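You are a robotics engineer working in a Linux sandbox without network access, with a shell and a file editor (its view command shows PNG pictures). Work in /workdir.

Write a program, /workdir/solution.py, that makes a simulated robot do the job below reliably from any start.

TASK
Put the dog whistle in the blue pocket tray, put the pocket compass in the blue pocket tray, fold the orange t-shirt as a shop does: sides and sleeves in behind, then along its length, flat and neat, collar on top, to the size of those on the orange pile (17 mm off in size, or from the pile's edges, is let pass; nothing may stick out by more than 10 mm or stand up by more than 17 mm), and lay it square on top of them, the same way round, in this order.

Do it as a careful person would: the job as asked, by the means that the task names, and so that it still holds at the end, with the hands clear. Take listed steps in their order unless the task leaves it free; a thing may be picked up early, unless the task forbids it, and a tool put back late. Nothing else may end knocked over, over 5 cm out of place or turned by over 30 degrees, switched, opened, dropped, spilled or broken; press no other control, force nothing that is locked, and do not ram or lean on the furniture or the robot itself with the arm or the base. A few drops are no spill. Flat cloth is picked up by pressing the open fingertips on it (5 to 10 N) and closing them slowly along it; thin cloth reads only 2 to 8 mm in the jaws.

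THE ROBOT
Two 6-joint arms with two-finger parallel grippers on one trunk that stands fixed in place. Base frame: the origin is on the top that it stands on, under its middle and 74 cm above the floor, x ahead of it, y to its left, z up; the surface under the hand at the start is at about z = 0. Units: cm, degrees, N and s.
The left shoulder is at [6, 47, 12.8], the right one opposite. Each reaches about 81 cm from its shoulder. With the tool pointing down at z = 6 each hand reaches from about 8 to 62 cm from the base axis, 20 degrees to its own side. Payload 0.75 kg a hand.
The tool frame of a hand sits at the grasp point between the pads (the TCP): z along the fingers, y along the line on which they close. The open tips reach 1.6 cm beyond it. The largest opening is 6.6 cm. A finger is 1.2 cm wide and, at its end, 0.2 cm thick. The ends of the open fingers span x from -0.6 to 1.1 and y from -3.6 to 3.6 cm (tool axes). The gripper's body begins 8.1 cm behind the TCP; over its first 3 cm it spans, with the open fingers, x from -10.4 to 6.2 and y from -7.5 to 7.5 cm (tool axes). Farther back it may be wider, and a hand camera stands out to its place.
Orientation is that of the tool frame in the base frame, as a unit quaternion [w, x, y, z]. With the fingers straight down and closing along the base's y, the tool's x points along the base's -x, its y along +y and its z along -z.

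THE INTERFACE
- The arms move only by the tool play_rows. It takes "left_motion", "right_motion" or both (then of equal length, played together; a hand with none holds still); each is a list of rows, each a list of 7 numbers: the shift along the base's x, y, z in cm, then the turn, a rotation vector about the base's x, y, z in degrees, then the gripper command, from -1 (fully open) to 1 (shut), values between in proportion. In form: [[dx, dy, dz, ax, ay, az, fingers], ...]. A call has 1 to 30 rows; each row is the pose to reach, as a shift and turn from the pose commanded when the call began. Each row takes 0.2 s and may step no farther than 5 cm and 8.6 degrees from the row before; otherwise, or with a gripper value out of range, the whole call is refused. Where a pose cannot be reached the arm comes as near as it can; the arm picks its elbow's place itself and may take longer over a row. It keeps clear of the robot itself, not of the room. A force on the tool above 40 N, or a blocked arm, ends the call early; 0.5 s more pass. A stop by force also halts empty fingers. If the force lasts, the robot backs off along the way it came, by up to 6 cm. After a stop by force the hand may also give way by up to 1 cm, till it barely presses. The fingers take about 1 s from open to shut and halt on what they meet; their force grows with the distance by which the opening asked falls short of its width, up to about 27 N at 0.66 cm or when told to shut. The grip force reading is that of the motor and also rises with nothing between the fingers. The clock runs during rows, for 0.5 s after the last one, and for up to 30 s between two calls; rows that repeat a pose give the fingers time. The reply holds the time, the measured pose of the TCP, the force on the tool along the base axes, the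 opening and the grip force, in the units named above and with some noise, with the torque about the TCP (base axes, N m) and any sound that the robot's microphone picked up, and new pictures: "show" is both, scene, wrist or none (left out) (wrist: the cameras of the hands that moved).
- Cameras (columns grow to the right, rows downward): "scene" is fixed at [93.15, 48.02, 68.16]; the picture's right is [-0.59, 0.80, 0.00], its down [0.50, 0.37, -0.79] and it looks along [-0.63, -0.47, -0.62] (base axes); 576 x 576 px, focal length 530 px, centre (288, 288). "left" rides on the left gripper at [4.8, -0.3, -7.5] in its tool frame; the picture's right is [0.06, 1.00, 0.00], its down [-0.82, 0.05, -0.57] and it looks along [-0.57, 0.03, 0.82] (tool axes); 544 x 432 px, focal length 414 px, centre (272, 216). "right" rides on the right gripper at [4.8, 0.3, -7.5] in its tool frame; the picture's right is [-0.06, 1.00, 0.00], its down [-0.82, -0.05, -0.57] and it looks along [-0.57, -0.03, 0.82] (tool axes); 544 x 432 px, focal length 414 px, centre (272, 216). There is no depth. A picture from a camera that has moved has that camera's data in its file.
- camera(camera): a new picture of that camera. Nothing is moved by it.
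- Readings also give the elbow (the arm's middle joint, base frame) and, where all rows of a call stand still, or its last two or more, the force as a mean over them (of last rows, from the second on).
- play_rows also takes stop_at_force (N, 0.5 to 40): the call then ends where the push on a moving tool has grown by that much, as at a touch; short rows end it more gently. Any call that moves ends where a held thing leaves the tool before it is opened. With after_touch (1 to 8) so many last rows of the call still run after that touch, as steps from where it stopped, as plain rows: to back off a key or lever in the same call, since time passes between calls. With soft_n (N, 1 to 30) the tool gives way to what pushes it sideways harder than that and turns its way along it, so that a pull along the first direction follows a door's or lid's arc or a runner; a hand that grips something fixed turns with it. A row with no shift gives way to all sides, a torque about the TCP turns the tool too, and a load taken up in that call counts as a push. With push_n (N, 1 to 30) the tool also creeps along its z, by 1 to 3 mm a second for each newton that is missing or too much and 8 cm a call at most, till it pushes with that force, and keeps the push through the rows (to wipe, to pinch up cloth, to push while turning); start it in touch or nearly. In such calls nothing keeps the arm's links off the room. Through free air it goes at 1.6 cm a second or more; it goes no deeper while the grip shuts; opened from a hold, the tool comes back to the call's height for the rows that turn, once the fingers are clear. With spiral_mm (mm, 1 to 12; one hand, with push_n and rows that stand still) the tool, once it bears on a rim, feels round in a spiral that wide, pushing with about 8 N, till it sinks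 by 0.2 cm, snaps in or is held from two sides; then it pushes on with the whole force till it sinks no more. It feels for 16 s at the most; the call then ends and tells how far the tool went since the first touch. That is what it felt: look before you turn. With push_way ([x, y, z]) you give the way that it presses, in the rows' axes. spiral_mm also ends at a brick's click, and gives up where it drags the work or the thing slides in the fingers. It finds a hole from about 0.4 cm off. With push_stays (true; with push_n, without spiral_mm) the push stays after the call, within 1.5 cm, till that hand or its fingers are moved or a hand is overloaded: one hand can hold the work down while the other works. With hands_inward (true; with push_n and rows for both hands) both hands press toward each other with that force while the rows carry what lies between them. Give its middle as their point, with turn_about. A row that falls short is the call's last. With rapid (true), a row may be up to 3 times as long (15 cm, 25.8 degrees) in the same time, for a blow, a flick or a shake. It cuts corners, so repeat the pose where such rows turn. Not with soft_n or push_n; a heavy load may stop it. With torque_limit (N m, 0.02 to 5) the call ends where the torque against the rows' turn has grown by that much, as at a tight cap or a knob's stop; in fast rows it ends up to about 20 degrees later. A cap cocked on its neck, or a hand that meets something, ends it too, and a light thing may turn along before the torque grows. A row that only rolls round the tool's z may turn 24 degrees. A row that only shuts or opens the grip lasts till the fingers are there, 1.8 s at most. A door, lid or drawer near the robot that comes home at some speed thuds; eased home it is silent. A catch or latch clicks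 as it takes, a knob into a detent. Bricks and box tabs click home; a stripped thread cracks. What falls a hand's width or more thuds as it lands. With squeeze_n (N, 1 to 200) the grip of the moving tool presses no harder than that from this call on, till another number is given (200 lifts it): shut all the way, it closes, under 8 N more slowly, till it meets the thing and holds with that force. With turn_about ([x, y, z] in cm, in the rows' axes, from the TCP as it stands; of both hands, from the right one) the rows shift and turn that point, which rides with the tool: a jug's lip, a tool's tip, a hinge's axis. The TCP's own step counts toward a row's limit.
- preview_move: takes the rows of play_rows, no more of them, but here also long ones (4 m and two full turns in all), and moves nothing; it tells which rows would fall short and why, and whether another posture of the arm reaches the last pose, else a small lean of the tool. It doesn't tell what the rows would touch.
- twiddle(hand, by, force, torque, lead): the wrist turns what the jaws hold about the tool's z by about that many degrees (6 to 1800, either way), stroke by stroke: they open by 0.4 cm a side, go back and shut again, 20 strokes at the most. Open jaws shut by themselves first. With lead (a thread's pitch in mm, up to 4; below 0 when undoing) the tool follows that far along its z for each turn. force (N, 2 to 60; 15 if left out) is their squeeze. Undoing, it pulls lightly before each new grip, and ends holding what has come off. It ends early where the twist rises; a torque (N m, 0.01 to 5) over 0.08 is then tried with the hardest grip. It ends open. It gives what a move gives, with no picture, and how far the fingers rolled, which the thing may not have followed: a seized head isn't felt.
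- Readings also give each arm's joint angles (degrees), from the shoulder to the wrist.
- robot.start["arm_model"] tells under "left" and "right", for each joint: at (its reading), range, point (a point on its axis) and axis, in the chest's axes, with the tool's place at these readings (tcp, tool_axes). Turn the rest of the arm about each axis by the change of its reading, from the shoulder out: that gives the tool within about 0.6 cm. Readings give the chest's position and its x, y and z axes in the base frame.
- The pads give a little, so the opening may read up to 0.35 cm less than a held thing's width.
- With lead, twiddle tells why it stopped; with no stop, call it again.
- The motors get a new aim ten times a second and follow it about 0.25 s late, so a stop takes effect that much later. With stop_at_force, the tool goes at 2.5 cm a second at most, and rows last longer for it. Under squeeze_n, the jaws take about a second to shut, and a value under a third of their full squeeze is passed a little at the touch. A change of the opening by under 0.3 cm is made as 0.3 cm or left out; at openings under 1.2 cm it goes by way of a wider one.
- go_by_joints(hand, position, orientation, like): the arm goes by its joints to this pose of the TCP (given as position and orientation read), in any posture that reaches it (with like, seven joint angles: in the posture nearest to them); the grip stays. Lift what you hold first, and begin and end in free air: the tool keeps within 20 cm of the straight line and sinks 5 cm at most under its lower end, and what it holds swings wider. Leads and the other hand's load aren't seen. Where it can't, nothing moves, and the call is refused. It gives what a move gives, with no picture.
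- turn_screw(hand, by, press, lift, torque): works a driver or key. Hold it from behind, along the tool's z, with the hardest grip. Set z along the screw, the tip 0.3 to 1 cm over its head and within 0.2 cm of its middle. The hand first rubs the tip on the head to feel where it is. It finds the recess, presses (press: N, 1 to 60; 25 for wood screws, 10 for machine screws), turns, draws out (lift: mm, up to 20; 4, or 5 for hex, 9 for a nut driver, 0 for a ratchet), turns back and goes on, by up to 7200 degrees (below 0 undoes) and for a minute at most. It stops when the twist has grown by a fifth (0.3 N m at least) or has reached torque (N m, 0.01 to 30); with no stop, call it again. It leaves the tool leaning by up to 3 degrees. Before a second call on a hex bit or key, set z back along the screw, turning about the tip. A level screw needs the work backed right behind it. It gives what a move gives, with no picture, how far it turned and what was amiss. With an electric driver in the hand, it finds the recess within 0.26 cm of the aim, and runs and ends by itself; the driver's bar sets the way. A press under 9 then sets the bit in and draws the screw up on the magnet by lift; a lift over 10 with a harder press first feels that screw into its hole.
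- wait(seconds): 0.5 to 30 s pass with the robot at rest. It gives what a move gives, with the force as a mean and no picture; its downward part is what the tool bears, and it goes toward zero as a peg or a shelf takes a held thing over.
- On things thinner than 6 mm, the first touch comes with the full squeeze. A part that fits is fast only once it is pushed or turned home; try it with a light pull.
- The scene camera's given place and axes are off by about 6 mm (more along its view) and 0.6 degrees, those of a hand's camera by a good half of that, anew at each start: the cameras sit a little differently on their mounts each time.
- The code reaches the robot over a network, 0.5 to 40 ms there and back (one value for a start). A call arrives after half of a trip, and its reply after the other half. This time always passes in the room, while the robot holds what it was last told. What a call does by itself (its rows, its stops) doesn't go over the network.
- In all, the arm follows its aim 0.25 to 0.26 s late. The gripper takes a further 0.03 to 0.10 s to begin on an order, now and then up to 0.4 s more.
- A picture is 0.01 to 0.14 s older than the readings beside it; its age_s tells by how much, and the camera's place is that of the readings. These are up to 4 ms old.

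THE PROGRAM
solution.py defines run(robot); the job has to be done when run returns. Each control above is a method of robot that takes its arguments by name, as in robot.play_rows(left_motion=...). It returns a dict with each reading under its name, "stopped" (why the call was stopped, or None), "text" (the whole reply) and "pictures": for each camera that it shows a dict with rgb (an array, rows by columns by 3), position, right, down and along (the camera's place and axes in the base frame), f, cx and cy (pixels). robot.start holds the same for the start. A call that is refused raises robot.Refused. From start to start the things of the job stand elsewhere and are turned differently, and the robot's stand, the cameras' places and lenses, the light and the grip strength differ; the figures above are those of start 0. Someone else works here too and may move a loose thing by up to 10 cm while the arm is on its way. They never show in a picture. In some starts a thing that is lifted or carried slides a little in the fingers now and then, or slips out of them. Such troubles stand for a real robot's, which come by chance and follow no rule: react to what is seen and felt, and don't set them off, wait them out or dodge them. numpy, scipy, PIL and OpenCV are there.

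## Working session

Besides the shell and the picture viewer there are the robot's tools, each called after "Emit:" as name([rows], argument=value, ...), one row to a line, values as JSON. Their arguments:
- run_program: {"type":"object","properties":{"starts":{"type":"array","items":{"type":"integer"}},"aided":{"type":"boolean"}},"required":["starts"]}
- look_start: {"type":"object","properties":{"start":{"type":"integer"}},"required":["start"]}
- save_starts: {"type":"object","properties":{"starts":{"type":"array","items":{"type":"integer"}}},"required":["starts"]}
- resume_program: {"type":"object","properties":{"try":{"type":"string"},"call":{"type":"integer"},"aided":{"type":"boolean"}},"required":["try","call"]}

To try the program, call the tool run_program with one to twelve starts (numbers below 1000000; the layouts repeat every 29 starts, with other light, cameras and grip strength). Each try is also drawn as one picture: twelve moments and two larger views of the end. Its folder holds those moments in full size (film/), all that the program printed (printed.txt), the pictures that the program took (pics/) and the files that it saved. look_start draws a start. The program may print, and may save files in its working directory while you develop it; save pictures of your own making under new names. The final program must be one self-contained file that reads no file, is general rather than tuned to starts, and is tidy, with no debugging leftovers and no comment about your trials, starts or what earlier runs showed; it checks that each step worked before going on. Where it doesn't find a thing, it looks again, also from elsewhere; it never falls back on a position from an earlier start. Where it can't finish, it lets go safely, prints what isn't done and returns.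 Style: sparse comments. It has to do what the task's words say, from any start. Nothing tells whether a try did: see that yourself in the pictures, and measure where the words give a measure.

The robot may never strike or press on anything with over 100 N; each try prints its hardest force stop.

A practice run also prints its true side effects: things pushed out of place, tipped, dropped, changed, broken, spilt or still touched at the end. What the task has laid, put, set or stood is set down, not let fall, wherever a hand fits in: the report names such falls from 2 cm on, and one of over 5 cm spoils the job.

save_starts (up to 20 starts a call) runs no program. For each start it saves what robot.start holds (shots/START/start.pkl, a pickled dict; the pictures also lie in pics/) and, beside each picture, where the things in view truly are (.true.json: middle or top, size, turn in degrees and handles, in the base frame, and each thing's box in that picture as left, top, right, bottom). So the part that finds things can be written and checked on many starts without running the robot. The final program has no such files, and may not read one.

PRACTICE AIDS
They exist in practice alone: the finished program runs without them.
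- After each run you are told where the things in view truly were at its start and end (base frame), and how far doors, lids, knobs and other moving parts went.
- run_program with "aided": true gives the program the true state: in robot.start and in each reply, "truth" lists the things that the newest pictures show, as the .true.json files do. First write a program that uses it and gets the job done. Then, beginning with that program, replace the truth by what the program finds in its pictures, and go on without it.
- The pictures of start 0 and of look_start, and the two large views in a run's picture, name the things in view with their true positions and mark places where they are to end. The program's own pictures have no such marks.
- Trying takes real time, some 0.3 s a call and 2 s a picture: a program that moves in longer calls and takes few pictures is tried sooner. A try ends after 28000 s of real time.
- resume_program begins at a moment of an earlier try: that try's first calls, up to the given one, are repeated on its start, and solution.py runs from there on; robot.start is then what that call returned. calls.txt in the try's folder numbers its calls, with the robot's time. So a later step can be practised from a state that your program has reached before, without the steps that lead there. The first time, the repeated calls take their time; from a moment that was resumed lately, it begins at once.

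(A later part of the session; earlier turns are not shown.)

```bash
cd /workdir/dev; cat cloth.py flat.py
```

```text
TIPS = 1.6


@dataclass(frozen=True)
class Grip:
    """A pinch at the cloth's edge: one fingertip stands `depth` inside the edge, the other on the table."""
    edge: np.ndarray
    inward: np.ndarray
    depth: float = 2.8
    skew: float = 60.0
    z: float = 0.0
    press: float = 6.0
    thickness: float = 0.05

    def held(self):
        return self.edge + self.depth * self.inward

    def closing(self, pose):
        """The way along which the fingers close, pointing into the cloth."""
        way = left_of(along(pose.yaw))
        return way * np.sign(way @ self.inward)

    def askew(self, pose, way):
        return wrap(heading(self.closing(pose)) - heading(way), 180)


def tips_of(pose):
    return pose.p + TIPS * pose.axes()[:, 2]


def posed(tips, yaw, lean, gap=0.0):
    pose = Pose(tips, yaw, vec(*lean), gap)
    return pose.to(tips - TIPS * pose.axes()[:, 2])


def clear_of_each_other(choices):
    """From each hand's (cost, pose, shift) the cheapest poses that leave room between the arms, or None."""
    ranked = [sorted(found, key=lambda f: f[0])[:50] for found in choices.values()]
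    for choice in sorted(product(*ranked), key=lambda c: sum(f[0] for f in c)):
        poses = {h: f[1] for h, f in zip(choices, choice)}
        if len(poses) == 1 or (room(poses) > 2 and room({h: q.to(q.p + shift) for h, (_, q, shift) in zip(choices, choice)}) > 1.5
                               and room({h: above(h, q, 9) for h, q in poses.items()}) > 2):
            return poses
    return None


def in_the_way(pose, obstacles):
    """How much nearer than it should the hand comes to things on the table, given as boxes with their heights."""
    fingers = [(x, side * (pose.gap / 2 + out), z) for side in (1, -1) for x, out, z in ((0, 0.3, 1.6), (-1, 1.6, -2), (1, 1.6, -2), (0, 3, -5))]
    points = pose.p + np.vstack([fingers, BODY]) @ pose.axes().T
    return max((np.minimum(height + 1 - points[:, 2], 0.7 - box.outside(points[:, :2])).max() for box, height in obstacles), default=0)


def effort(arms, hand, pose, shift):
    """Zero where the hand can easily go from the pose by `shift`."""
    for q in (pose, pose.to(pose.p + shift)):
        if strain(hand, q) > 2:
            return np.inf
    return max(0, *(max(strain(hand, q), 3 * in_the_way(q, arms.obstacles.values())) for q in (pose, pose.to(pose.p + shift))))


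def pinch_choices(arms, hand, grip, then, flip):
    b, gap = bearing(hand, grip.edge), grip.depth + 1.0
    for skew, half_turn in product(np.arange(-grip.skew, grip.skew + 1, 10), (90, 270)):
        closing = along(heading(grip.inward) + skew)
        yaw = b + wrap(heading(closing) + half_turn - b)
        askew = 0 if flip is None else wrap(heading(closing) - heading(flip), 180)
        awkward = (skew / (25 if flip is None else 50)) ** 2 + (askew / 35) ** 2 + 0.004 * abs(yaw - b)
        awkward += 0.2 * max(0, abs(yaw - b) - 135, abs(yaw + then - 2 * askew - b) - 135)
        for lean in range(-30, 49, 6) if abs(askew) < 62 or grip.skew < 20 else ():
            pose = posed(at(grip.held() - gap / 2 * closing, grip.z + 0.01 * abs(lean)), yaw, lean * along(yaw), gap)
            cost = effort(arms, hand, pose, at(gap / 2 * closing, 0))
            if cost <= 2:
                yield cost + awkward + (lean / 25) ** 2, pose, at(gap / 2 * closing, 0)


def pinch_poses(arms, grips, then=0.0, flip=None, goals=None):
    """Poses with both fingertips on the table, from which the cloth can be turned by `then` and flipped along `flip`."""
    swings = {h: wrap(bearing(h, goals[h]) - bearing(h, g.edge)) if goals else 0 for h, g in grips.items()}
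    return clear_of_each_other({h: list(pinch_choices(arms, h, g, then - swings[h], flip)) for h, g in grips.items()})


def come_down(arms, poses):
    idle = [h for h in HANDS if h not in poses and arms.aim[h].gap > 0]
    arms.go(raised(arms, [*poses, *idle], 14), parked(*idle, *(h for h in poses if len(poses) > 1 and arms.aim[h].p[2] > 33)) or {},
            {h: above(h, q, 9) for h, q in poses.items()}, {**{h: q.up(2.8) for h, q in poses.items()}, "pace": 3.5})
    arms.settle(poses, 0.35, (1, 1, 0))


def pinch(arms, grips, poses):
    """Presses the open fingertips down and closes the outer one up to the one that stands on the cloth."""
    if poses is None:
        raise OutOfReach("the cloth is out of reach")
    come_down(arms, poses)
    press = max(grip.press for grip in grips.values())
    shut = {h: q.to(q.p + at(0.4 * q.gap * grips[h].closing(q), 0)).but(gap=0) for h, q in poses.items()}
    arms.move({h: q.up(0.1) for h, q in poses.items()}, {**poses, "rows": int(press) - 3},
              {h: poses[h].blend(q, 0.3).but(gap=0) for h, q in shut.items()}, {**shut, "rows": 2}, shut, push_n=press, push_way=[0, 0, -1])
    if any(arms.gap(h) < grip.thickness for h, grip in grips.items()):
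        raise Mishap("a hand has too little cloth in it")


def check_hold(arms, hands):
    if min(arms.gap(h) for h in hands) < 0.05:
        raise Mishap("a hand has no cloth in it")


def tipped(hand, tips, yaw, lean=(0.0, 0.0), gap=0.0):
    """The pose that has the fingertips at a point; the hand leans as far as it must to keep clear and to reach."""
    pose = posed(tips, yaw, lean, gap)
    for k, post in enumerate((vec(0, 0), SHOULDER[hand][:2])):
        for _ in range(16):
            if cramp(hand, pose)[k] > 0:
                pose = posed(tips, yaw, pose.lean + 3 * unit(post - tips[:2]), gap)
    return posed(tips, yaw, eased(hand, pose).lean, gap)


def guided(arms, tracks, turns=None, leans=None, lead=0):
    """Legs that take the fingertips along their tracks; past the first `lead` points the hands turn and take on the leans."""
    def pose(hand, tips, t):
        now = arms.aim[hand]
        return tipped(hand, tips, now.yaw + t * (turns or {}).get(hand, 0), (1 - t) * now.lean + t * (leans or {}).get(hand, vec(0, 0)))
    count = len(next(iter(tracks.values())))
    return [roomy({h: pose(h, track[i], max(0, i + 1 - lead) / (count - lead)) for h, track in tracks.items()}) for i in range(count)]


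def roomy(poses):
    """Leans two hands away from each other about their fingertips till there is room between them."""
    for _ in range(12):
        if len(poses) < 2 or room(poses) > 2:
            break
        poses = {h: posed(tips_of(q), q.yaw, q.lean + 3 * unit((poses[other(h)].p - q.p)[:2]), q.gap) for h, q in poses.items()}
    return poses


def abreast(middles, across, span):
    """Tracks for both hands, `span` apart on either side of a middle track."""
    across = np.broadcast_to(across, (len(middles), 2))
    return {h: [p + at(side * span / 2 * a, 0) for p, a in zip(middles, across)] for h, side in zip(HANDS, (1, -1))}


def release_choices(arms, hand, tips, yaw, inward, most):
    for tilt, side in product(range(most, -31, -10), range(-48, 49, 6)):
        pose = posed(tips, yaw, tilt * inward + side * left_of(inward))
        cost = effort(arms, hand, pose, at(-2 * inward, 0.5))
        if cost <= 2:
            yield cost + (most - tilt) / 12 + (side / 25) ** 2, pose, at(-2 * inward, 0.5)


def release_poses(arms, ends, yaws, inwards, most=35):
    """Poses that point the fingers toward the cloth as far as can be, so that what they hold falls flat."""
    return clear_of_each_other({h: list(release_choices(arms, h, ends[h], yaws[h], inwards[h], most)) for h in ends})


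def let_go(arms, ways, stroke=2.5, gap=1.8):
    """Opens each hand a little while it strokes on along its way, and lifts it."""
    def leg(on, up):
        return {h: tipped(h, tips_of(arms.aim[h]) + at(on * way, up), arms.aim[h].yaw, arms.aim[h].lean, gap) for h, way in ways.items()}
    arms.move(leg(0, 0), {**leg(stroke, 0.6), "rows": 2}, leg(stroke, 9), strict=False)


def hoist(arms, middle, across, span, leans=None, twists=None):
    """Lifts the cloth between the hands till it hangs below `middle`, with the line between them along `across`."""
    left, right = (tips_of(arms.aim[h]) for h in HANDS)
    start, turn = (left + right) / 2, wrap(heading(across) - heading(left - right))
    steps = np.linspace(0, 1, 6)[1:]
    middles = [at(start + t * (middle - start), start[2] + t ** 0.7 * (middle - start)[2]) for t in steps]
    widths = [(1 - t) * norm(left - right) / span + t for t in steps]
    tracks = abreast(middles, [w * along(heading(left - right) + t * turn) for t, w in zip(steps, widths)], span)
    arms.move(*guided(arms, tracks, {h: turn + (twists or {}).get(h, 0) for h in HANDS}, leans), pace=4.4)
    check_hold(arms, HANDS)


ARC = ((1, 1), (0.83, 0.9), (0.64, 0.75), (0.42, 0.55), (0.22, 0.35), (0.08, 0.16), (0, 0))
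TAUT = ((1, 1), (1, 0.78), (0.8, 0.62), (0.55, 0.42), (0.3, 0.25), (0.1, 0.1), (0, 0))


def sweep(end, way, height, travel, shape=ARC):
    """Points of a track that comes down to `end` from `height` above it and `travel` before it."""
    return [end + at(-back * travel * way, up * height) for back, up in shape]


def give_up_hold(arms, spot=(28, 16)):
    """Lowers whatever cloth is held to a free spot and lets it go."""
    held = [h for h in HANDS if arms.aim[h].gap == 0 and arms.gap(h) > 0.05 and arms.aim[h].p[2] > 6]
    for h in HANDS:
        if h not in held:
            gap = max(4, arms.aim[h].gap)
            arms.move({h: arms.aim[h].but(gap=gap), "rows": 2}, {h: raised(arms, [h], 14)[h].but(gap=gap)}, strict=False)
            arms.go(parked(h), strict=False)
    if held:
        tips = {h: tips_of(arms.aim[h]) for h in held}
        shift = spot - np.mean(list(tips.values()), 0)[:2]
        arms.move(*guided(arms, {h: [at(p[:2] + shift, z) for z in (p[2], 2.5)] for h, p in tips.items()}), strict=False)
        let_go(arms, {h: vec(0, 0) for h in held})


PATIENCE = 1500


@dataclass(frozen=True)
class Site:
    pile: Box
    tray: Box
    front: float

    def left_of_things(self):
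        """The least y at which cloth lies clear of the pile and the tray."""
        return max(box.ring()[:, 1].max() for box in (self.pile, self.tray))

    def bench(self):
        """Where the shirt lies while it is folded."""
        return Lie(vec(np.clip(self.front + 4.5, 55, 56.3), np.clip(self.left_of_things() + 10.1, -1, 2)), 180)

    def spread(self):
        """The place nearest to the bench where the whole shirt lies clear of the pile and the tray."""
        lies = [Lie(vec(self.bench().top[0], y), 180) for y in np.arange(3, 15.5, 0.5)]
        return next((lie for lie in lies if min(box.outside(lie.place(WHOLE[0])).min() for box in (self.pile, self.tray)) > 2), lies[-1])


def look_over(arms, site, centre, distance=64, z=0.4):
    """The loose shirt, seen from above by both hands and again wherever a finger or the picture's edge cuts it off."""
    shots = []
    for hand in ("left", "right", "left", "right"):
        hand = hand if centre[1] < 20 else "left"
        arms.go(raised(arms, HANDS, 12), {**parked(other(hand)), hand: view_pose(hand, centre, distance, arms.aim[hand])}, strict=False)
        shots.append(arms.look(hand))
        sheet = Sheet(shots, site.pile, site.front, z)
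        if sheet.area < 100:
            centre, distance = vec(32, 55 - 25 * len(shots)), 64
        elif len(sheet.gaps) > 1:
            centre, distance = np.median(sheet.gaps, 0), min(distance, 50)
        elif len(shots) > 1 or centre[1] >= 20:
            break
    if sheet.area < 100:
        raise Unfinished("the t-shirt is not to be seen")
    return sheet


def lay_crosswise(arms, site, span):
    """Hangs the shirt up between the hands and lays it down trailing, toward the trunk."""
    right = vec(np.clip(site.front - 31.5, 16.5, 19), max(site.left_of_things() + 4, -13))
    clear = SHOULDER["left"][0] + np.sqrt(max(0, 19 ** 2 - (SHOULDER["left"][1] - right[1] - span - 1.5) ** 2))
    across = unit(vec(max(0, min(clear, site.front - 30) - right[0]), span))
    track = sweep(at(right + span / 2 * across, 1), vec(-1, 0), 35, 36)
    hoist(arms, track[0], vec(0, 1), span)
    acrosses = [unit(vec(0, 1) + t * (across - (0, 1))) for t in np.linspace(0, 1, len(track))]
    arms.move(*guided(arms, abreast(track[1:], acrosses[1:], span)), pace=4.4)
    check_hold(arms, HANDS)
    let_go(arms, {"left": vec(0, 1), "right": vec(0, -1)})


def take(arms, grips, then=0.0, flip=None):
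    poses = pinch_poses(arms, grips, then, flip) or pinch_poses(arms, grips, then)
    pinch(arms, grips, poses)
    return poses


def shake_out(arms, site, grip):
    """Trails the shirt from one end, takes the far tip as well and lays it down stretched between the two."""
    take(arms, {"left": grip})
    goal = vec(min(34, site.front - 20), 52, 2.5)
    track = sweep(goal, vec(0, 1), 51, 56)
    start = tips_of(arms.aim["left"])
    arms.move(*guided(arms, {"left": [at(0.7 * start + 0.3 * track[0], 30), *track]}), pace=4.4)
    bundle = Sheet([survey(arms, "right", vec(goal[0], 14), 56)], site.pile, site.front)
    check_hold(arms, ["left"])
    tips = bundle.corners() if bundle.area > 50 else []
    if not tips:
        raise Mishap("the far tip is not to be seen")
    tip, inward, _ = max(tips, key=lambda c: norm(c[0] - goal[:2]) + 0.35 * c[0][0] - c[2] / 25)
    take(arms, {"right": Grip(tip, inward)})
    lay_crosswise(arms, site, min(45, norm(tip - goal[:2]) + 4))


def fetch(arms, sheet):
    """The right hand brings cloth that the left one can't reach to the middle of the table."""
    points, _, normals = sheet.outline(1)
    for k in np.argsort(np.linalg.norm(points - (36, -10), axis=1))[::8]:
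        grips = {"right": Grip(points[k], -normals[k])}
        if pinch_poses(arms, grips):
            take(arms, grips)
            arms.move(raised(arms, ["right"], 35))
            return give_up_hold(arms)
    raise Unfinished("the t-shirt is out of reach")


def hem_of(sheet, lie, side):
    across, down = lie.axes() * [[side], [1]]
    return sheet.corner(lie.place(HEM * (side, 1)), -unit(across + down), 6)


def flat_hem(sheet):
    """The pattern's place and the hem's two corners, if the lower body lies flat."""
    pattern, found = part(vec(0, HEM[1]), 19), [(0.73, None)]
    for a, b in permutations(sheet.corners(), 2):
        down = left_of(unit(a[0] - b[0]))
        if 26 < norm(a[0] - b[0]) < 35 and (a[1] + b[1]) @ down < 0:
            lie = Lie((a[0] + b[0]) / 2 - HEM[1] * down, heading(down)).refined(sheet, pattern)
            found.append((matched(lie, sheet, pattern, 1.1, 0.4), (lie, a, b)))
    return max(found, key=lambda f: f[0])[1]


def free_shoulders(sheet):
    """The pattern's place and the two cuffs, if the outline runs from one to the other by way of the collar."""
    points, corners = sheet.outline(1)[0], [c for c in sheet.corners() if c[2] < 115]
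    for a, b in zip(corners, corners[1:] + corners[:1]):
        first, last = (np.linalg.norm(points - c[0], axis=1).argmin() for c in (a, b))
        arc, down = np.roll(points, -first, 0)[:(last - first) % len(points) + 1], left_of(unit(a[0] - b[0]))
        bulge = max((arc - a[0]) @ down, key=abs)
        if sheet.area > 600 and 42 < norm(a[0] - b[0]) < 50.5 and 47 < len(arc) / 2 < 60 and 6.5 < abs(bulge) < 15:
            lie = Lie((a[0] + b[0]) / 2 + bulge * down, heading(-bulge * down))
            return (lie, a, b) if bulge < 0 else (lie, b, a)
    return None


def face_up(sheet, lie):
    return (np.abs(lie.local(sheet.ink) - (0, 17)) < (9, 11)).all(1).sum() * CELL ** 2 > 6


def turn_needed(grips):
    return wrap(90 - heading(grips["left"].edge - grips["right"].edge))


def two_handed(arms, corners):
    """Grips for two corners, the left hand taking the one that lies nearer to it; None if they are out of reach."""
    corners = sorted(corners, key=lambda c: norm(c[0] - SHOULDER["left"][:2]) - norm(c[0] - SHOULDER["right"][:2]))
    grips = {h: Grip(*c[:2]) for h, c in zip(HANDS, corners)}
    return grips if pinch_poses(arms, grips, turn_needed(grips)) else None


def wrong_way_up(sheet, lie):
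    """True if the shirt would end face up when laid down from the hands that are nearest."""
    return face_up(sheet, lie) and abs(wrap(lie.turn)) > 100


def lay_by_cuffs(arms, site, grips):
    take(arms, grips, turn_needed(grips))
    lay_crosswise(arms, site, 45)


def lay_by_hem(arms, goal, grips):
    """Lifts the shirt by its hem and lays it down with the hem by the trunk."""
    line = grips["left"].held() - grips["right"].held()
    poses = take(arms, grips, turn_needed(grips), left_of(line))
    twists = {h: np.clip(-grips[h].askew(q, left_of(line)), -62, 62) for h, q in poses.items()}
    end, span = at(goal.place((0, 41.7)), 0.8), norm(line) + 1.2
    hoist(arms, end + (43.5, 0, 45.2), vec(0, 1), span, twists=twists)
    tracks = abreast([end + (43.5, 0, 41.7), *sweep(end, vec(-1, 0), 37.5, 42)], vec(0, 1), span)
    inwards = {h: along(twists[h]) for h in HANDS}
    ends = release_poses(arms, {h: t[-1] for h, t in tracks.items()}, {h: arms.aim[h].yaw + twists[h] for h in HANDS}, inwards)
    arms.move(*guided(arms, tracks, twists, ends and {h: q.lean for h, q in ends.items()}), pace=4.8)
    check_hold(arms, HANDS)
    let_go(arms, {h: -way for h, way in inwards.items()}, 2.0)


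def centred(sheet, lie, hem):
    """The lie whose middle runs from the middle of the collar, where that shows clearly, to a point of the hem."""
    collar = part(vec(0, 0), 9)
    best = max((Lie(lie.place((u, 0)), lie.turn).refined(sheet, collar) for u in (-2, 0, 2)), key=lambda fit: matched(fit, sheet, collar, 0.5))
    top = lie.place((lie.local(best.top)[0], 0)) if matched(best, sheet, collar, 0.5) >= 0.6 else lie.top
    return Lie(top, heading(hem - top))


def as_spread(sheet, site):
    """The shirt's place, if it lies flat and face down with its hem by the trunk."""
    lie = best_lie(sheet)
    across = lie.local(GRID[sheet.cells])[:, 0]
    good = abs(wrap(lie.turn - 180)) < 15 and matched(lie, sheet) > 0.56 and min(-across.min(), across.max()) > 17
    hems = [hem_of(sheet, lie, side) for side in (1, -1)]
    return centred(sheet, lie, (hems[0][0] + hems[1][0]) / 2) if good and not face_up(sheet, lie) and all(hems) else None


def cuffs_in_view(sheet):
    """Corners of sleeves that lie flat; first the one by which the left hand brings the shirt face down."""
    lie = best_lie(sheet)
    sides = (-1, 1) if face_up(sheet, lie) else (1, -1)
    cuffs = [sheet.corner(lie.place(CUFF * (side, 1)), -side * lie.axes()[0], 8) for side in sides]
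    return [c for c in cuffs if c] if matched(lie, sheet) > 0.4 and sheet.area > 700 else []


def left_grips(arms, ends):
    return [grip for grip in (Grip(*end[:2], 3.2) for end in ends) if pinch_poses(arms, {"left": grip})]


def loose_ends(arms, sheet):
    """Grips by which the left hand can take the shirt up, the most promising first."""
    likely = sheet.lobes() if sheet.area < 420 else cuffs_in_view(sheet)
    return left_grips(arms, likely + sorted(sheet.corners(), key=lambda c: -c[0][1]))


def next_lay(arms, site, sheet, done, shaken):
    """The name of the step that brings the shirt nearest to lying spread, and that step with its arguments."""
    hem, shoulders = flat_hem(sheet), free_shoulders(sheet)
    if hem and done[-3:] != ["hem"] * 3 and (grips := two_handed(arms, hem[1:])):
        if not wrong_way_up(sheet, hem[0]):
            return "hem", lay_by_hem, site.spread(), grips
        if grips["right"].edge[1] < -6:
            return "hem", lay_by_hem, Lie(vec(site.bench().top[0], 14), 180), grips
    elif shoulders and done[-2:] != ["cuffs"] * 2:
        if not wrong_way_up(sheet, shoulders[0]) and (grips := two_handed(arms, shoulders[1:])):
            return "cuffs", lay_by_cuffs, site, grips
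    if ends := loose_ends(arms, sheet):
        repeats = shaken[-3:] if done[-2:] == ["shake"] * 2 else []
        end = min(ends, key=lambda grip: sum(norm(grip.edge - p) < 4 for p in repeats))
        shaken.append(end.edge)
        return "shake", shake_out, site, end
    return "fetch", fetch, sheet


def flatten(arms, site, sheet):
    """Lays the shirt down anew till it is spread out for folding."""
    done, shaken = [], []
    while arms.clock() < PATIENCE:
        name, step, *arguments = next_lay(arms, site, sheet, done, shaken)
        done.append(name)
        try:
            step(arms, *arguments)
        except Mishap:
            give_up_hold(arms)
        sheet = look_over(arms, site, vec(32, 10))
        if lie := as_spread(sheet, site):
            return sheet, lie
    raise Unfinished("the t-shirt could not be spread out")
```

```bash
cd /workdir/dev; cat fold.py see.py shirt.py
```

```text
# The strip's width at the chest and at the hem, which opens a little when the shirt is lifted.
WIDTHS = vec(17.4, 14.9)
LENGTH = 43.6
SHORT = 2.1
HALF_FOLDED = resampled(np.vstack([HALF, [(-WIDTHS[1] / 2, 43), (-WIDTHS[0] / 2, 2), (-5.4, 0), (-3, 1)]]))[:2]


def page_turn(start, end, rise=0.7, count=8):
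    """A track over a fold line that rises at once, but not so high as to lift what stays on the table."""
    a = np.linspace(0, np.pi, count + 1)[1:]
    heights = rise * norm((end - start)[:2]) / 2 * np.sin(a) + 2.4 * np.sin(a) ** 0.5 * (1 - 0.7 * a / np.pi)
    return [start + 2 * UP, *(start + np.outer((1 - np.cos(a)) / 2, end - start) + np.outer(heights, UP))]


def mirrored(v, normal):
    return v - 2 * (v @ normal) * normal


def rotated(v, by):
    return norm(v) * along(heading(v) + by)


def turn_over(arms, grips, way, tracks, turn=0.0, lead=0, tilt=35, gap=1.8, stroke=2.0):
    """Pinches the cloth and takes it along the tracks, so that it is flipped along `way` and turned by `turn`."""
    ends = {h: track[-1] for h, track in tracks.items()}
    poses = pinch_poses(arms, grips, turn, way, ends)
    if not poses:
        raise OutOfReach("the cloth is out of reach")
    turns = {h: turn - 2 * grips[h].askew(q, way) for h, q in poses.items()}
    inwards = {h: rotated(mirrored(grips[h].closing(q), way), turn) for h, q in poses.items()}
    final = release_poses(arms, ends, {h: q.yaw + turns[h] for h, q in poses.items()}, inwards, tilt)
    if not final:
        raise OutOfReach("the cloth's new place is out of reach")
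    pinch(arms, grips, poses)
    legs = guided(arms, tracks, turns, {h: q.lean for h, q in final.items()}, lead)
    for stage in filter(None, (legs[:lead], legs[lead:])):
        arms.move(*stage, pace=3.2)
        arms.settle(poses, 0.4, (1, 1, 0))
        check_hold(arms, poses)
    let_go(arms, {h: -inward for h, inward in inwards.items()}, stroke, gap)


def sleeve_grip(sheet, lie, side):
    """A grip where the outline crosses a line that runs along the sleeve, a little inside its upper edge."""
    way = unit(CUFF - HALF[3])
    line = lie.place((HALF[3] + 2.5 * left_of(way) + np.outer(np.arange(0, 17, CELL), way)) * (side, 1))
    on_cloth = np.flatnonzero(ndimage.map_coordinates(sheet.cells, ((line - CORNER) / CELL).T, order=0))
    if not len(on_cloth) or on_cloth[-1] * CELL < 3:
        points = sheet.outline(1)[0]
        across, down = side * lie.local(points)[:, 0], lie.local(points)[:, 1]
        return Grip(points[(across - 0.5 * np.abs(down - CUFF[1])).argmax()], -side * lie.axes()[0])
    return Grip(line[on_cloth[-1]], unit(line[0] - line[-1]))


def side_grips(sheet, lie, side):
    """Pairs of grips for the sleeve and the hem on one side: at the hem's corner, then farther up."""
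    across, down = lie.axes() * [[side], [1]]
    hem = hem_of(sheet, lie, side)
    if hem is None:
        raise Mishap("the side does not lie flat")
    own = HANDS[int(across[1] < 0)]
    lower = [Grip(hem[0], -unit(across + down)), *(Grip(hem[0] - up * down, -across, 2.3) for up in (3.5, 5.5))]
    return [{own: sleeve_grip(sheet, lie, side), other(own): grip} for grip in lower]


def first_in_reach(step, choices):
    for choice in choices:
        try:
            return step(choice)
        except OutOfReach:
            continue
    raise Mishap("the cloth is out of reach")


def drawn_out(lie, grip):
    """Where on the pattern a grip holds: a sleeve that lies slack or turned back is longer than it looks."""
    u, v = lie.local(grip.held())
    return vec(u + np.sign(u) * (np.clip(23.8 - abs(lie.local(grip.edge)[0]), -0.5, 2.6) if v < 28 else 0.0), v)


def side_track(start, lie, held, line):
    return page_turn(at(start, 0.3), at(lie.place((2 * line - held[0], held[1])), 1.0))


def fold_right(arms, site, sheet, lie):
    """Draws the shirt to the bench by its right side, and folds that side over the back."""
    goal = site.bench()
    pull = lie.place((0, 38))[1] - goal.top[1] > 1.5

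    def track(grip, line):
        start, held = grip.held(), drawn_out(lie, grip)
        if not pull:
            return side_track(start, lie, held, line)
        end = goal.place(held + (1.1, 0))
        over = [at(p, max(p[2], 4.5 - i)) for i, p in enumerate(side_track(goal.place(held), goal, held, line)[2:])]
        return [at(start, 2.5), at(0.7 * start + 0.3 * end, 5), at(end, 5.5), *over]

    def fold(grips):
        tracks = {h: track(grip, line) for (h, grip), line in zip(grips.items(), (-0.7, 0.5) - WIDTHS / 2)}
        turn_over(arms, grips, lie.axes()[0], tracks, wrap(180 - lie.turn) * pull, 3 * pull, stroke=1.2)

    first_in_reach(fold, side_grips(sheet, lie, -1))


def right_edge(sheet, lie):
    """How far the cloth reaches to the right of the shirt's middle, at the chest and at the hem."""
    u, v = lie.local(GRID[sheet.cells]).T
    return [np.percentile(np.append(u[np.abs(v - down) < 3], 0), 0.3) for down in (12, 38)]


def as_half(sheet, site):
    """The shirt's place, if its right side is well folded."""
    lie = best_lie(sheet, HALF_FOLDED)
    hem = hem_of(sheet, lie, 1)
    if not hem or abs(wrap(lie.turn - 180)) > 15 or matched(lie, sheet, HALF_FOLDED) < 0.6:
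        return None
    lie = centred(sheet, lie, lie.place((0, HEM[1])))
    widest = lie.local(GRID[sheet.cells])[:, 0].min()
    return lie if widest > -WIDTHS[0] / 2 - 2.3 and (np.abs(WIDTHS / 2 + right_edge(sheet, lie)) < 2.1).all() else None


def fold_left(arms, site, sheet, lie):
    """Folds the left side over the back, as far from the right edge as the shirt is to be wide."""
    lines = np.maximum(right_edge(sheet, lie) + WIDTHS + (0.3, 1.1), (7.6, 0))

    def fold(grips):
        tracks = {h: side_track(grip.held(), lie, drawn_out(lie, grip), line) for (h, grip), line in zip(grips.items(), lines)}
        turn_over(arms, grips, -lie.axes()[0], tracks, stroke=1.2)

    first_in_reach(fold, side_grips(sheet, lie, 1))


def reach_of(sheet, box, aside=None, ahead=None):
    """The least and greatest extent of the cloth along the box at `aside`, or across it at `ahead`."""
    local = box.local(GRID[sheet.cells])
    k, place = (1, aside) if ahead is None else (0, ahead)
    run = local[np.abs(local[:, k] - place) < 1, 1 - k]
    return np.percentile(run, (0.5, 99.5)) if len(run) else vec(0, 0)


def as_oblong(sheet, length, widths):
    """The box along the middle of the cloth's collar end and pointing away from it, if the cloth fills it and is of this size."""
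    box = box_round(GRID[sheet.cells])
    box = Box(box.centre, box.axis if abs(box.axis[0]) > 0.7 else left_of(box.axis), box.size).toward(vec(-1, 0))
    far = box.local(GRID[sheet.cells])[:, 0].min()
    hanging = box.point(far, 0)[0] > sheet.front - 2.5
    stations = far + np.linspace(3 if hanging else 4, 11 if hanging else 19, 8)
    slope, offset = np.polyfit(stations, [reach_of(sheet, box, ahead=a).mean() for a in stations], 1)
    box = Box(box.point(0, offset), rotated(box.axis, angle(slope, 1)), box.size)
    local = box.local(GRID[sheet.cells])
    near, width = reach_of(sheet, box, 0)[1], max(np.ptp(reach_of(sheet, box, ahead=a)) for a in np.arange(far + 1, -far))
    seen = near - local[:, 0].min()
    whole = max(seen, length) if hanging else seen
    good = sheet.area > 0.81 * seen * width and whole < seen + 12 and abs(whole - length) < 2.6 and widths[0] < width < widths[1]
    return Box(box.point(near - whole / 2, 0), box.axis, vec(whole, width)) if good else None


def as_strip(sheet, site):
    return as_oblong(sheet, LENGTH, (15.7, 19.3))


def as_packet(sheet, site):
    return as_oblong(sheet, (LENGTH + SHORT) / 2 - 1, (15.7, 19.5))


def end_grips(sheet, box, inset, depth=3.0, **how):
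    """Grips near both corners of the end that the box points to."""
    grips = {}
    for h, edge, side in zip(HANDS, reach_of(sheet, box, ahead=box.size[0] / 2 - 5), (1, -1)):
        aside = edge + inset * side
        grips[h] = Grip(box.point(reach_of(sheet, box, aside)[1], aside), -box.axis, depth, 10, **how)
    return grips


def fold_length(arms, site, sheet, strip):
    """Folds the hem up to the shoulders; a strip that hangs far over the table's edge is drawn in first."""
    grips = end_grips(sheet, strip, 2.1)
    held = {h: strip.local(g.held()) for h, g in grips.items()}
    half = (held["right"][1] - held["left"][1]) / 2
    too_far = strip.point(-strip.size[0] / 2, 0)[0] - max(53.8, site.front + 4.8)
    pull = too_far > 1
    goal = replace(strip, centre=strip.point(too_far * pull, 0))
    tracks = {h: [at(grips[h].held(), 2.3)] * int(pull)
              + page_turn(at(goal.point(*held[h]), 0.3), at(goal.point(SHORT - held[h][0], side * half), 2.0))
              for h, side in zip(HANDS, (-1, 1))}
    turn_over(arms, grips, -strip.axis, tracks, lead=2 * pull)


def fold_shirt(arms, site, sheet):
    """Folds the shirt on the table, and begins anew where a fold has come out badly."""
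    folds, shapes = (fold_right, fold_left, fold_length), (as_spread, as_half, as_strip, as_packet)
    views = (64, 0.4, 22), (56, 1.0, 22), (46, 1.5, 12)
    while True:
        sheet, shape = flatten(arms, site, sheet)
        stage = tries = 0
        while shape and tries < 3:
            try:
                folds[stage](arms, site, sheet, shape)
            except Mishap:
                give_up_hold(arms)
            distance, z, down = views[stage]
            sheet = look_over(arms, site, site.bench().place((0, down)), distance, z)
            if shape := shapes[stage + 1](sheet, site):
                stage, tries = stage + 1, 0
                if stage == len(folds):
                    return sheet, shape
            else:
                shape, tries = shapes[stage](sheet, site), tries + 1

def pieces(mask, least=1):
    labels, count = ndimage.label(mask)
    sizes = np.bincount(labels.ravel(), minlength=count + 1)
    return [labels == i for i in np.argsort(-sizes) if i and sizes[i] >= least]


def filled(mask):
    hull = np.zeros(mask.shape, np.uint8)
    cv2.fillConvexPoly(hull, cv2.convexHull(cv2.findNonZero(mask.astype(np.uint8))), 1)
    return hull > 0


def footprint(shot, mask, height):
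    """The table cells under an upright thing of this height with this silhouette."""
    return (shot.cam.plan(mask, 0.1 * height) > 0.5) & (shot.cam.plan(mask, 0.9 * height) > 0.5)


@dataclass(frozen=True)
class Box:
    centre: np.ndarray
    axis: np.ndarray
    size: np.ndarray

    def local(self, points):
        return (points - self.centre) @ np.array([self.axis, left_of(self.axis)]).T

    def point(self, ahead, aside):
        return self.centre + ahead * self.axis + aside * left_of(self.axis)

    def outside(self, points):
        return (np.abs(self.local(points)) - self.size / 2).max(-1)

    def ring(self):
        corners = [self.point(*(self.size / 2 * s)) for s in ((1, 1), (1, -1), (-1, -1), (-1, 1))]
        return np.vstack([np.linspace(a, b, 10, endpoint=False) for a, b in zip(corners, np.roll(corners, -1, 0))])

    def toward(self, way):
        return replace(self, axis=self.axis * np.sign(self.axis @ way))


def box_round(points):
    centre, size, turn = cv2.minAreaRect(np.float32(points))
    return Box(vec(*centre), along(turn + 90 * (size[1] > size[0])), vec(max(size), min(size)))


def sightings(shot, kind):
    """Footprints of all that is wholly in view and looks like a thing of this kind."""
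    if kind == "whistle":
        mask, height, areas = shot.dark() & (np.abs(shot.tint).max(-1) < 0.3), 1.8, (2.5, 13)
    elif kind == "compass":
        mask, height, areas = grown(grown(shot.brass() | ((shot.grey > 0.2) & grown(shot.brass(), 12)), 2), -2), 1.8, (11, 27)
    else:
        mask, height, areas = grown(grown(shot.blue(), 4), -4), 2.8, (110, 210)
    hidden, cloth, found = shot.hidden(), grown(shot.orange(), 4), []
    for piece in pieces(mask, 25)[:12]:
        if (piece & hidden).sum() > 0.012 * piece.sum() or (kind != "tray" and (piece & cloth).sum() > 0.2 * piece.sum()):
            continue
        cells = footprint(shot, piece if kind == "whistle" else filled(piece), height)
        if areas[0] < cells.sum() * CELL ** 2 < areas[1] and box_round(GRID[cells]).size[0] < 2.2 * areas[1] ** 0.5:
            found.append(cells)
    return found


def middle(cells):
    return GRID[cells].mean(0)


def agreed(shots, kind, table):
    """The sighting that most others agree with."""
    found = [c for s in shots for c in sightings(s, kind) if table.holds(middle(c))]
    if not found:
        return None
    spots = np.array([middle(c) for c in found])
    return found[int(np.argmax([np.exp(-np.linalg.norm(spots - p, axis=1) / 2).sum() for p in spots]))]


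class Table:
    def __init__(self, shots):
        bare = sum(s.cam.plan(grown(s.bare(), 3)) for s in shots)
        other = sum(s.cam.plan(~(grown(s.bare(), 6) | s.hidden() | s.orange() | s.blue())) for s in shots)
        score = np.cumsum((bare - other)[:, np.abs(GRID[0, :, 1]) < 45].sum(1))
        self.edge = GRID[int(score.argmax()), 0, 0]

    def holds(self, p):
        return -6 < p[0] < self.edge and abs(p[1]) < 70 and norm(p) > 7


def orange_cells(shots, z):
    seen = sum(s.cam.plan(~s.hidden(), z) for s in shots)
    return sum(s.cam.plan(s.cloth() & ~s.hidden(), z) for s in shots) > 0.6 * np.maximum(seen, 1)

# Half the flat shirt as (across, down from the collar's tips), from the neck round to the middle of the hem.
HALF = np.array([(0, 1.3), (3, 1.0), (5.4, 0), (14, 4.9), (25.2, 12.5), (19.5, 20.4), (16, 19.1), (15.75, 43), (0, 43)])
CUFF, HEM = HALF[4], HALF[7]
PILE = vec(22.9, 18.9)
PILE_TOP = 4.2


def resampled(polygon, step=0.5):
    """Evenly spaced points on a closed line, with their outward normals and the corner each lies past."""
    ring = np.vstack([polygon, polygon[:1]])
    run = np.r_[0, np.cumsum(np.linalg.norm(np.diff(ring, axis=0), axis=1))]
    at_run = np.arange(0, run[-1], step)
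    points = np.stack([np.interp(at_run, run, ring[:, k]) for k in range(2)], 1)
    way = np.roll(points, -2, 0) - np.roll(points, 2, 0)
    way *= np.sign(cv2.contourArea(np.float32(points), True)) / (np.linalg.norm(way, axis=1, keepdims=True) + 1e-9)
    return points, way[:, ::-1] * (1, -1), np.searchsorted(run, at_run, "right") - 1


WHOLE = resampled(np.vstack([HALF, HALF[-2:0:-1] * (-1, 1)]))[:2]


def silhouette(shot, box, height):
    """The pixels that an upright box covers, with a margin."""
    ring = replace(box, size=box.size + 1.6).ring()
    mask = np.zeros(shot.grey.shape, np.uint8)
    if box.size.all():
        pixels = np.vstack([shot.cam.pixel(ring, z) for z in (0, height)])
        cv2.fillConvexPoly(mask, cv2.convexHull(np.int32(np.clip(pixels, -5000, 5000))), 1)
    return mask > 0


class Sheet:
    """The loose shirt as it lies: its cells, and the points and normals of its outline where that is in view."""

    def __init__(self, shots, pile, front, z=0.4):
        points, normals = [np.zeros((0, 2))], [np.zeros((0, 2))]
        votes = seen = ink = 0
        for shot in shots:
            cloth, hidden = shot.cloth(), shot.hidden() | silhouette(shot, pile, PILE_TOP)
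            votes, seen = votes + shot.cam.plan(cloth & ~hidden, z), seen + shot.cam.plan(~hidden, z)
            ink = np.maximum(ink, shot.cam.plan(shot.printed() & grown(cloth, -4) & ~hidden, z))
            for ring in cv2.findContours(cloth.astype(np.uint8), cv2.RETR_EXTERNAL, cv2.CHAIN_APPROX_NONE)[0]:
                if len(ring) > 40:
                    ring = ring[:, 0]
                    p, n, source = resampled(shot.cam.ground(ndimage.gaussian_filter1d(ring.astype(float), 1.5, 0, mode="wrap"), z))
                    keep = ~grown(hidden, 3)[ring[source, 1], ring[source, 0]] & (np.abs(p) < (front - 0.5, 70)).all(1)
                    points.append(p[keep])
                    normals.append(n[keep])
        self.points, self.normals, self.ink, self.front = np.vstack(points), np.vstack(normals), GRID[ink > 0.5], front
        found = pieces((votes > 0.55 * np.maximum(seen, 1)) & (GRID[..., 0] < front + 2), 300)
        self.cells = sum((cells for cells in found if cells.sum() > 0.15 * found[0].sum()), np.zeros(GRID.shape[:2], bool))
        unseen = (seen < 0.5) & (GRID[..., 0] < front) & (pile.outside(GRID) > 2)
        self.gaps = np.vstack([GRID[grown(self.cells, 3) & unseen], vec(-99, 0)])
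        self.area = self.cells.sum() * CELL ** 2

    def outline(self, scale):
        """Points round the cloth, with the arms that reach `scale` cm along the outline from each and its normals."""
        ring = max(cv2.findContours(self.cells.T.astype(np.uint8), cv2.RETR_EXTERNAL, cv2.CHAIN_APPROX_NONE)[0], key=len)
        points, normals, _ = resampled(CORNER + CELL * ndimage.gaussian_filter1d(ring[:, 0].astype(float), 1.5, 0, mode="wrap"))
        return points, [np.roll(points, k * int(2 * scale), 0) - points for k in (1, -1)], normals

    def corners(self):
        """The outline's corners, each as its tip, the way into the cloth and its angle."""
        points, (a, b), normals = self.outline(3.5)
        opening = np.degrees(np.arccos(np.clip((a * b).sum(1) / (np.linalg.norm(a, axis=1) * np.linalg.norm(b, axis=1) + 1e-9), -1, 1)))
        opening[((a + b) * normals).sum(1) > 0] = 180
        sharp = np.flatnonzero((opening == ndimage.minimum_filter1d(opening, 11, mode="wrap")) & (opening < 130))
        return [(points[k], unit(a[k] + b[k]), opening[k]) for k in sharp if np.linalg.norm(self.gaps - points[k], axis=1).min() > 1.5]

    def corner(self, near, inward, within):
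        """The corner that best fits a place and a way into the cloth, if there is one."""
        fitting = [c for c in self.corners() if norm(c[0] - near) < within and c[1] @ inward > 0.3]
        return min(fitting, key=lambda c: norm(c[0] - near) / within + c[2] / 120 - c[1] @ inward, default=None)

    def lobes(self):
        """What sticks out between two notches of the outline, the narrowest first: its tip and the way into it."""
        points, (a, b), normals = self.outline(2)
        hollow = ((a + b) * normals).sum(1)
        notches = np.flatnonzero((hollow == ndimage.maximum_filter1d(hollow, 9, mode="wrap")) & (hollow > 0.85))
        found = []
        for first, last in zip(notches, np.roll(notches, -1)):
            arc = np.roll(points, -first, 0)[:(last - first - 1) % len(points) + 2]
            height = np.abs((arc - arc[0]) @ left_of(unit(arc[-1] - arc[0])))
            if height.max() > 1.5:
                tip = arc[height.argmax()]
                found.append((len(arc), tip, unit((arc[0] + arc[-1]) / 2 - tip)))
        return [f[1:] for f in sorted(found, key=lambda f: f[0])]


@dataclass(frozen=True)
class Lie:
    """Where the flat pattern lies: the middle between the collar's tips, and the heading down the shirt."""
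    top: np.ndarray
    turn: float

    def axes(self):
        return np.array([along(self.turn - 90), along(self.turn)])

    def place(self, uv):
        return self.top + np.asarray(uv) @ self.axes()

    def local(self, points):
        return (points - self.top) @ self.axes().T

    def paired(self, sheet, within, pattern=WHOLE):
        tree = cKDTree(np.c_[self.local(sheet.points), 1.5 * within * sheet.normals @ self.axes().T])
        distance, index = tree.query(np.c_[pattern[0], 1.5 * within * pattern[1]])
        return distance < within + 0.2, index

    def refined(self, sheet, pattern=WHOLE):
        lie = self
        for within in (2.5, 2.0, 1.5, 1.0, 1.0, 0.7):
            hit, index = lie.paired(sheet, within, pattern)
            arm, normal = pattern[0][hit] @ lie.axes(), pattern[1][hit] @ lie.axes()
            slope = np.c_[normal, np.radians(arm[:, 0] * normal[:, 1] - arm[:, 1] * normal[:, 0])]
            off = ((sheet.points[index[hit]] - lie.top - arm) * normal).sum(1)
            step = np.linalg.solve(slope.T @ slope + 0.5 * np.eye(3), slope.T @ off)
            lie = Lie(lie.top + step[:2], lie.turn + step[2])
        return lie


def best_lie(sheet, pattern=WHOLE):
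    """The place of the pattern that explains most of the outline."""
    guesses = []
    for turn in range(0, 360, 5):
        axes = Lie(vec(0, 0), turn).axes()
        i, j = np.nonzero(sheet.normals[::2] @ (pattern[1][::2] @ axes).T > 0.96)
        votes = blur(np.histogram2d(*(sheet.points[::2][i] - pattern[0][::2][j] @ axes).T, 160, [(-50, 110), (-60, 100)])[0], 0.8)
        guesses.append((votes.max(), turn, np.unravel_index(votes.argmax(), votes.shape) + vec(-49.5, -59.5)))
    lies = [Lie(top, turn).refined(sheet, pattern) for _, turn, top in sorted(guesses, key=lambda g: -g[0])[:14]]
    return max(lies, key=lambda lie: matched(lie, sheet, pattern))


def part(near, radius):
    keep = np.linalg.norm(WHOLE[0] - near, axis=1) < radius
    return WHOLE[0][keep], WHOLE[1][keep]


def matched(lie, sheet, pattern=WHOLE, within=0.8, least=0.6):
    """The share of the pattern's outline, as far as it is on the table, that is found in the pictures."""
    on_table = lie.place(pattern[0])[:, 0] < sheet.front - 1
    return float((lie.paired(sheet, within, pattern)[0] & on_table).sum() / max(on_table.sum(), least * len(on_table)))
```

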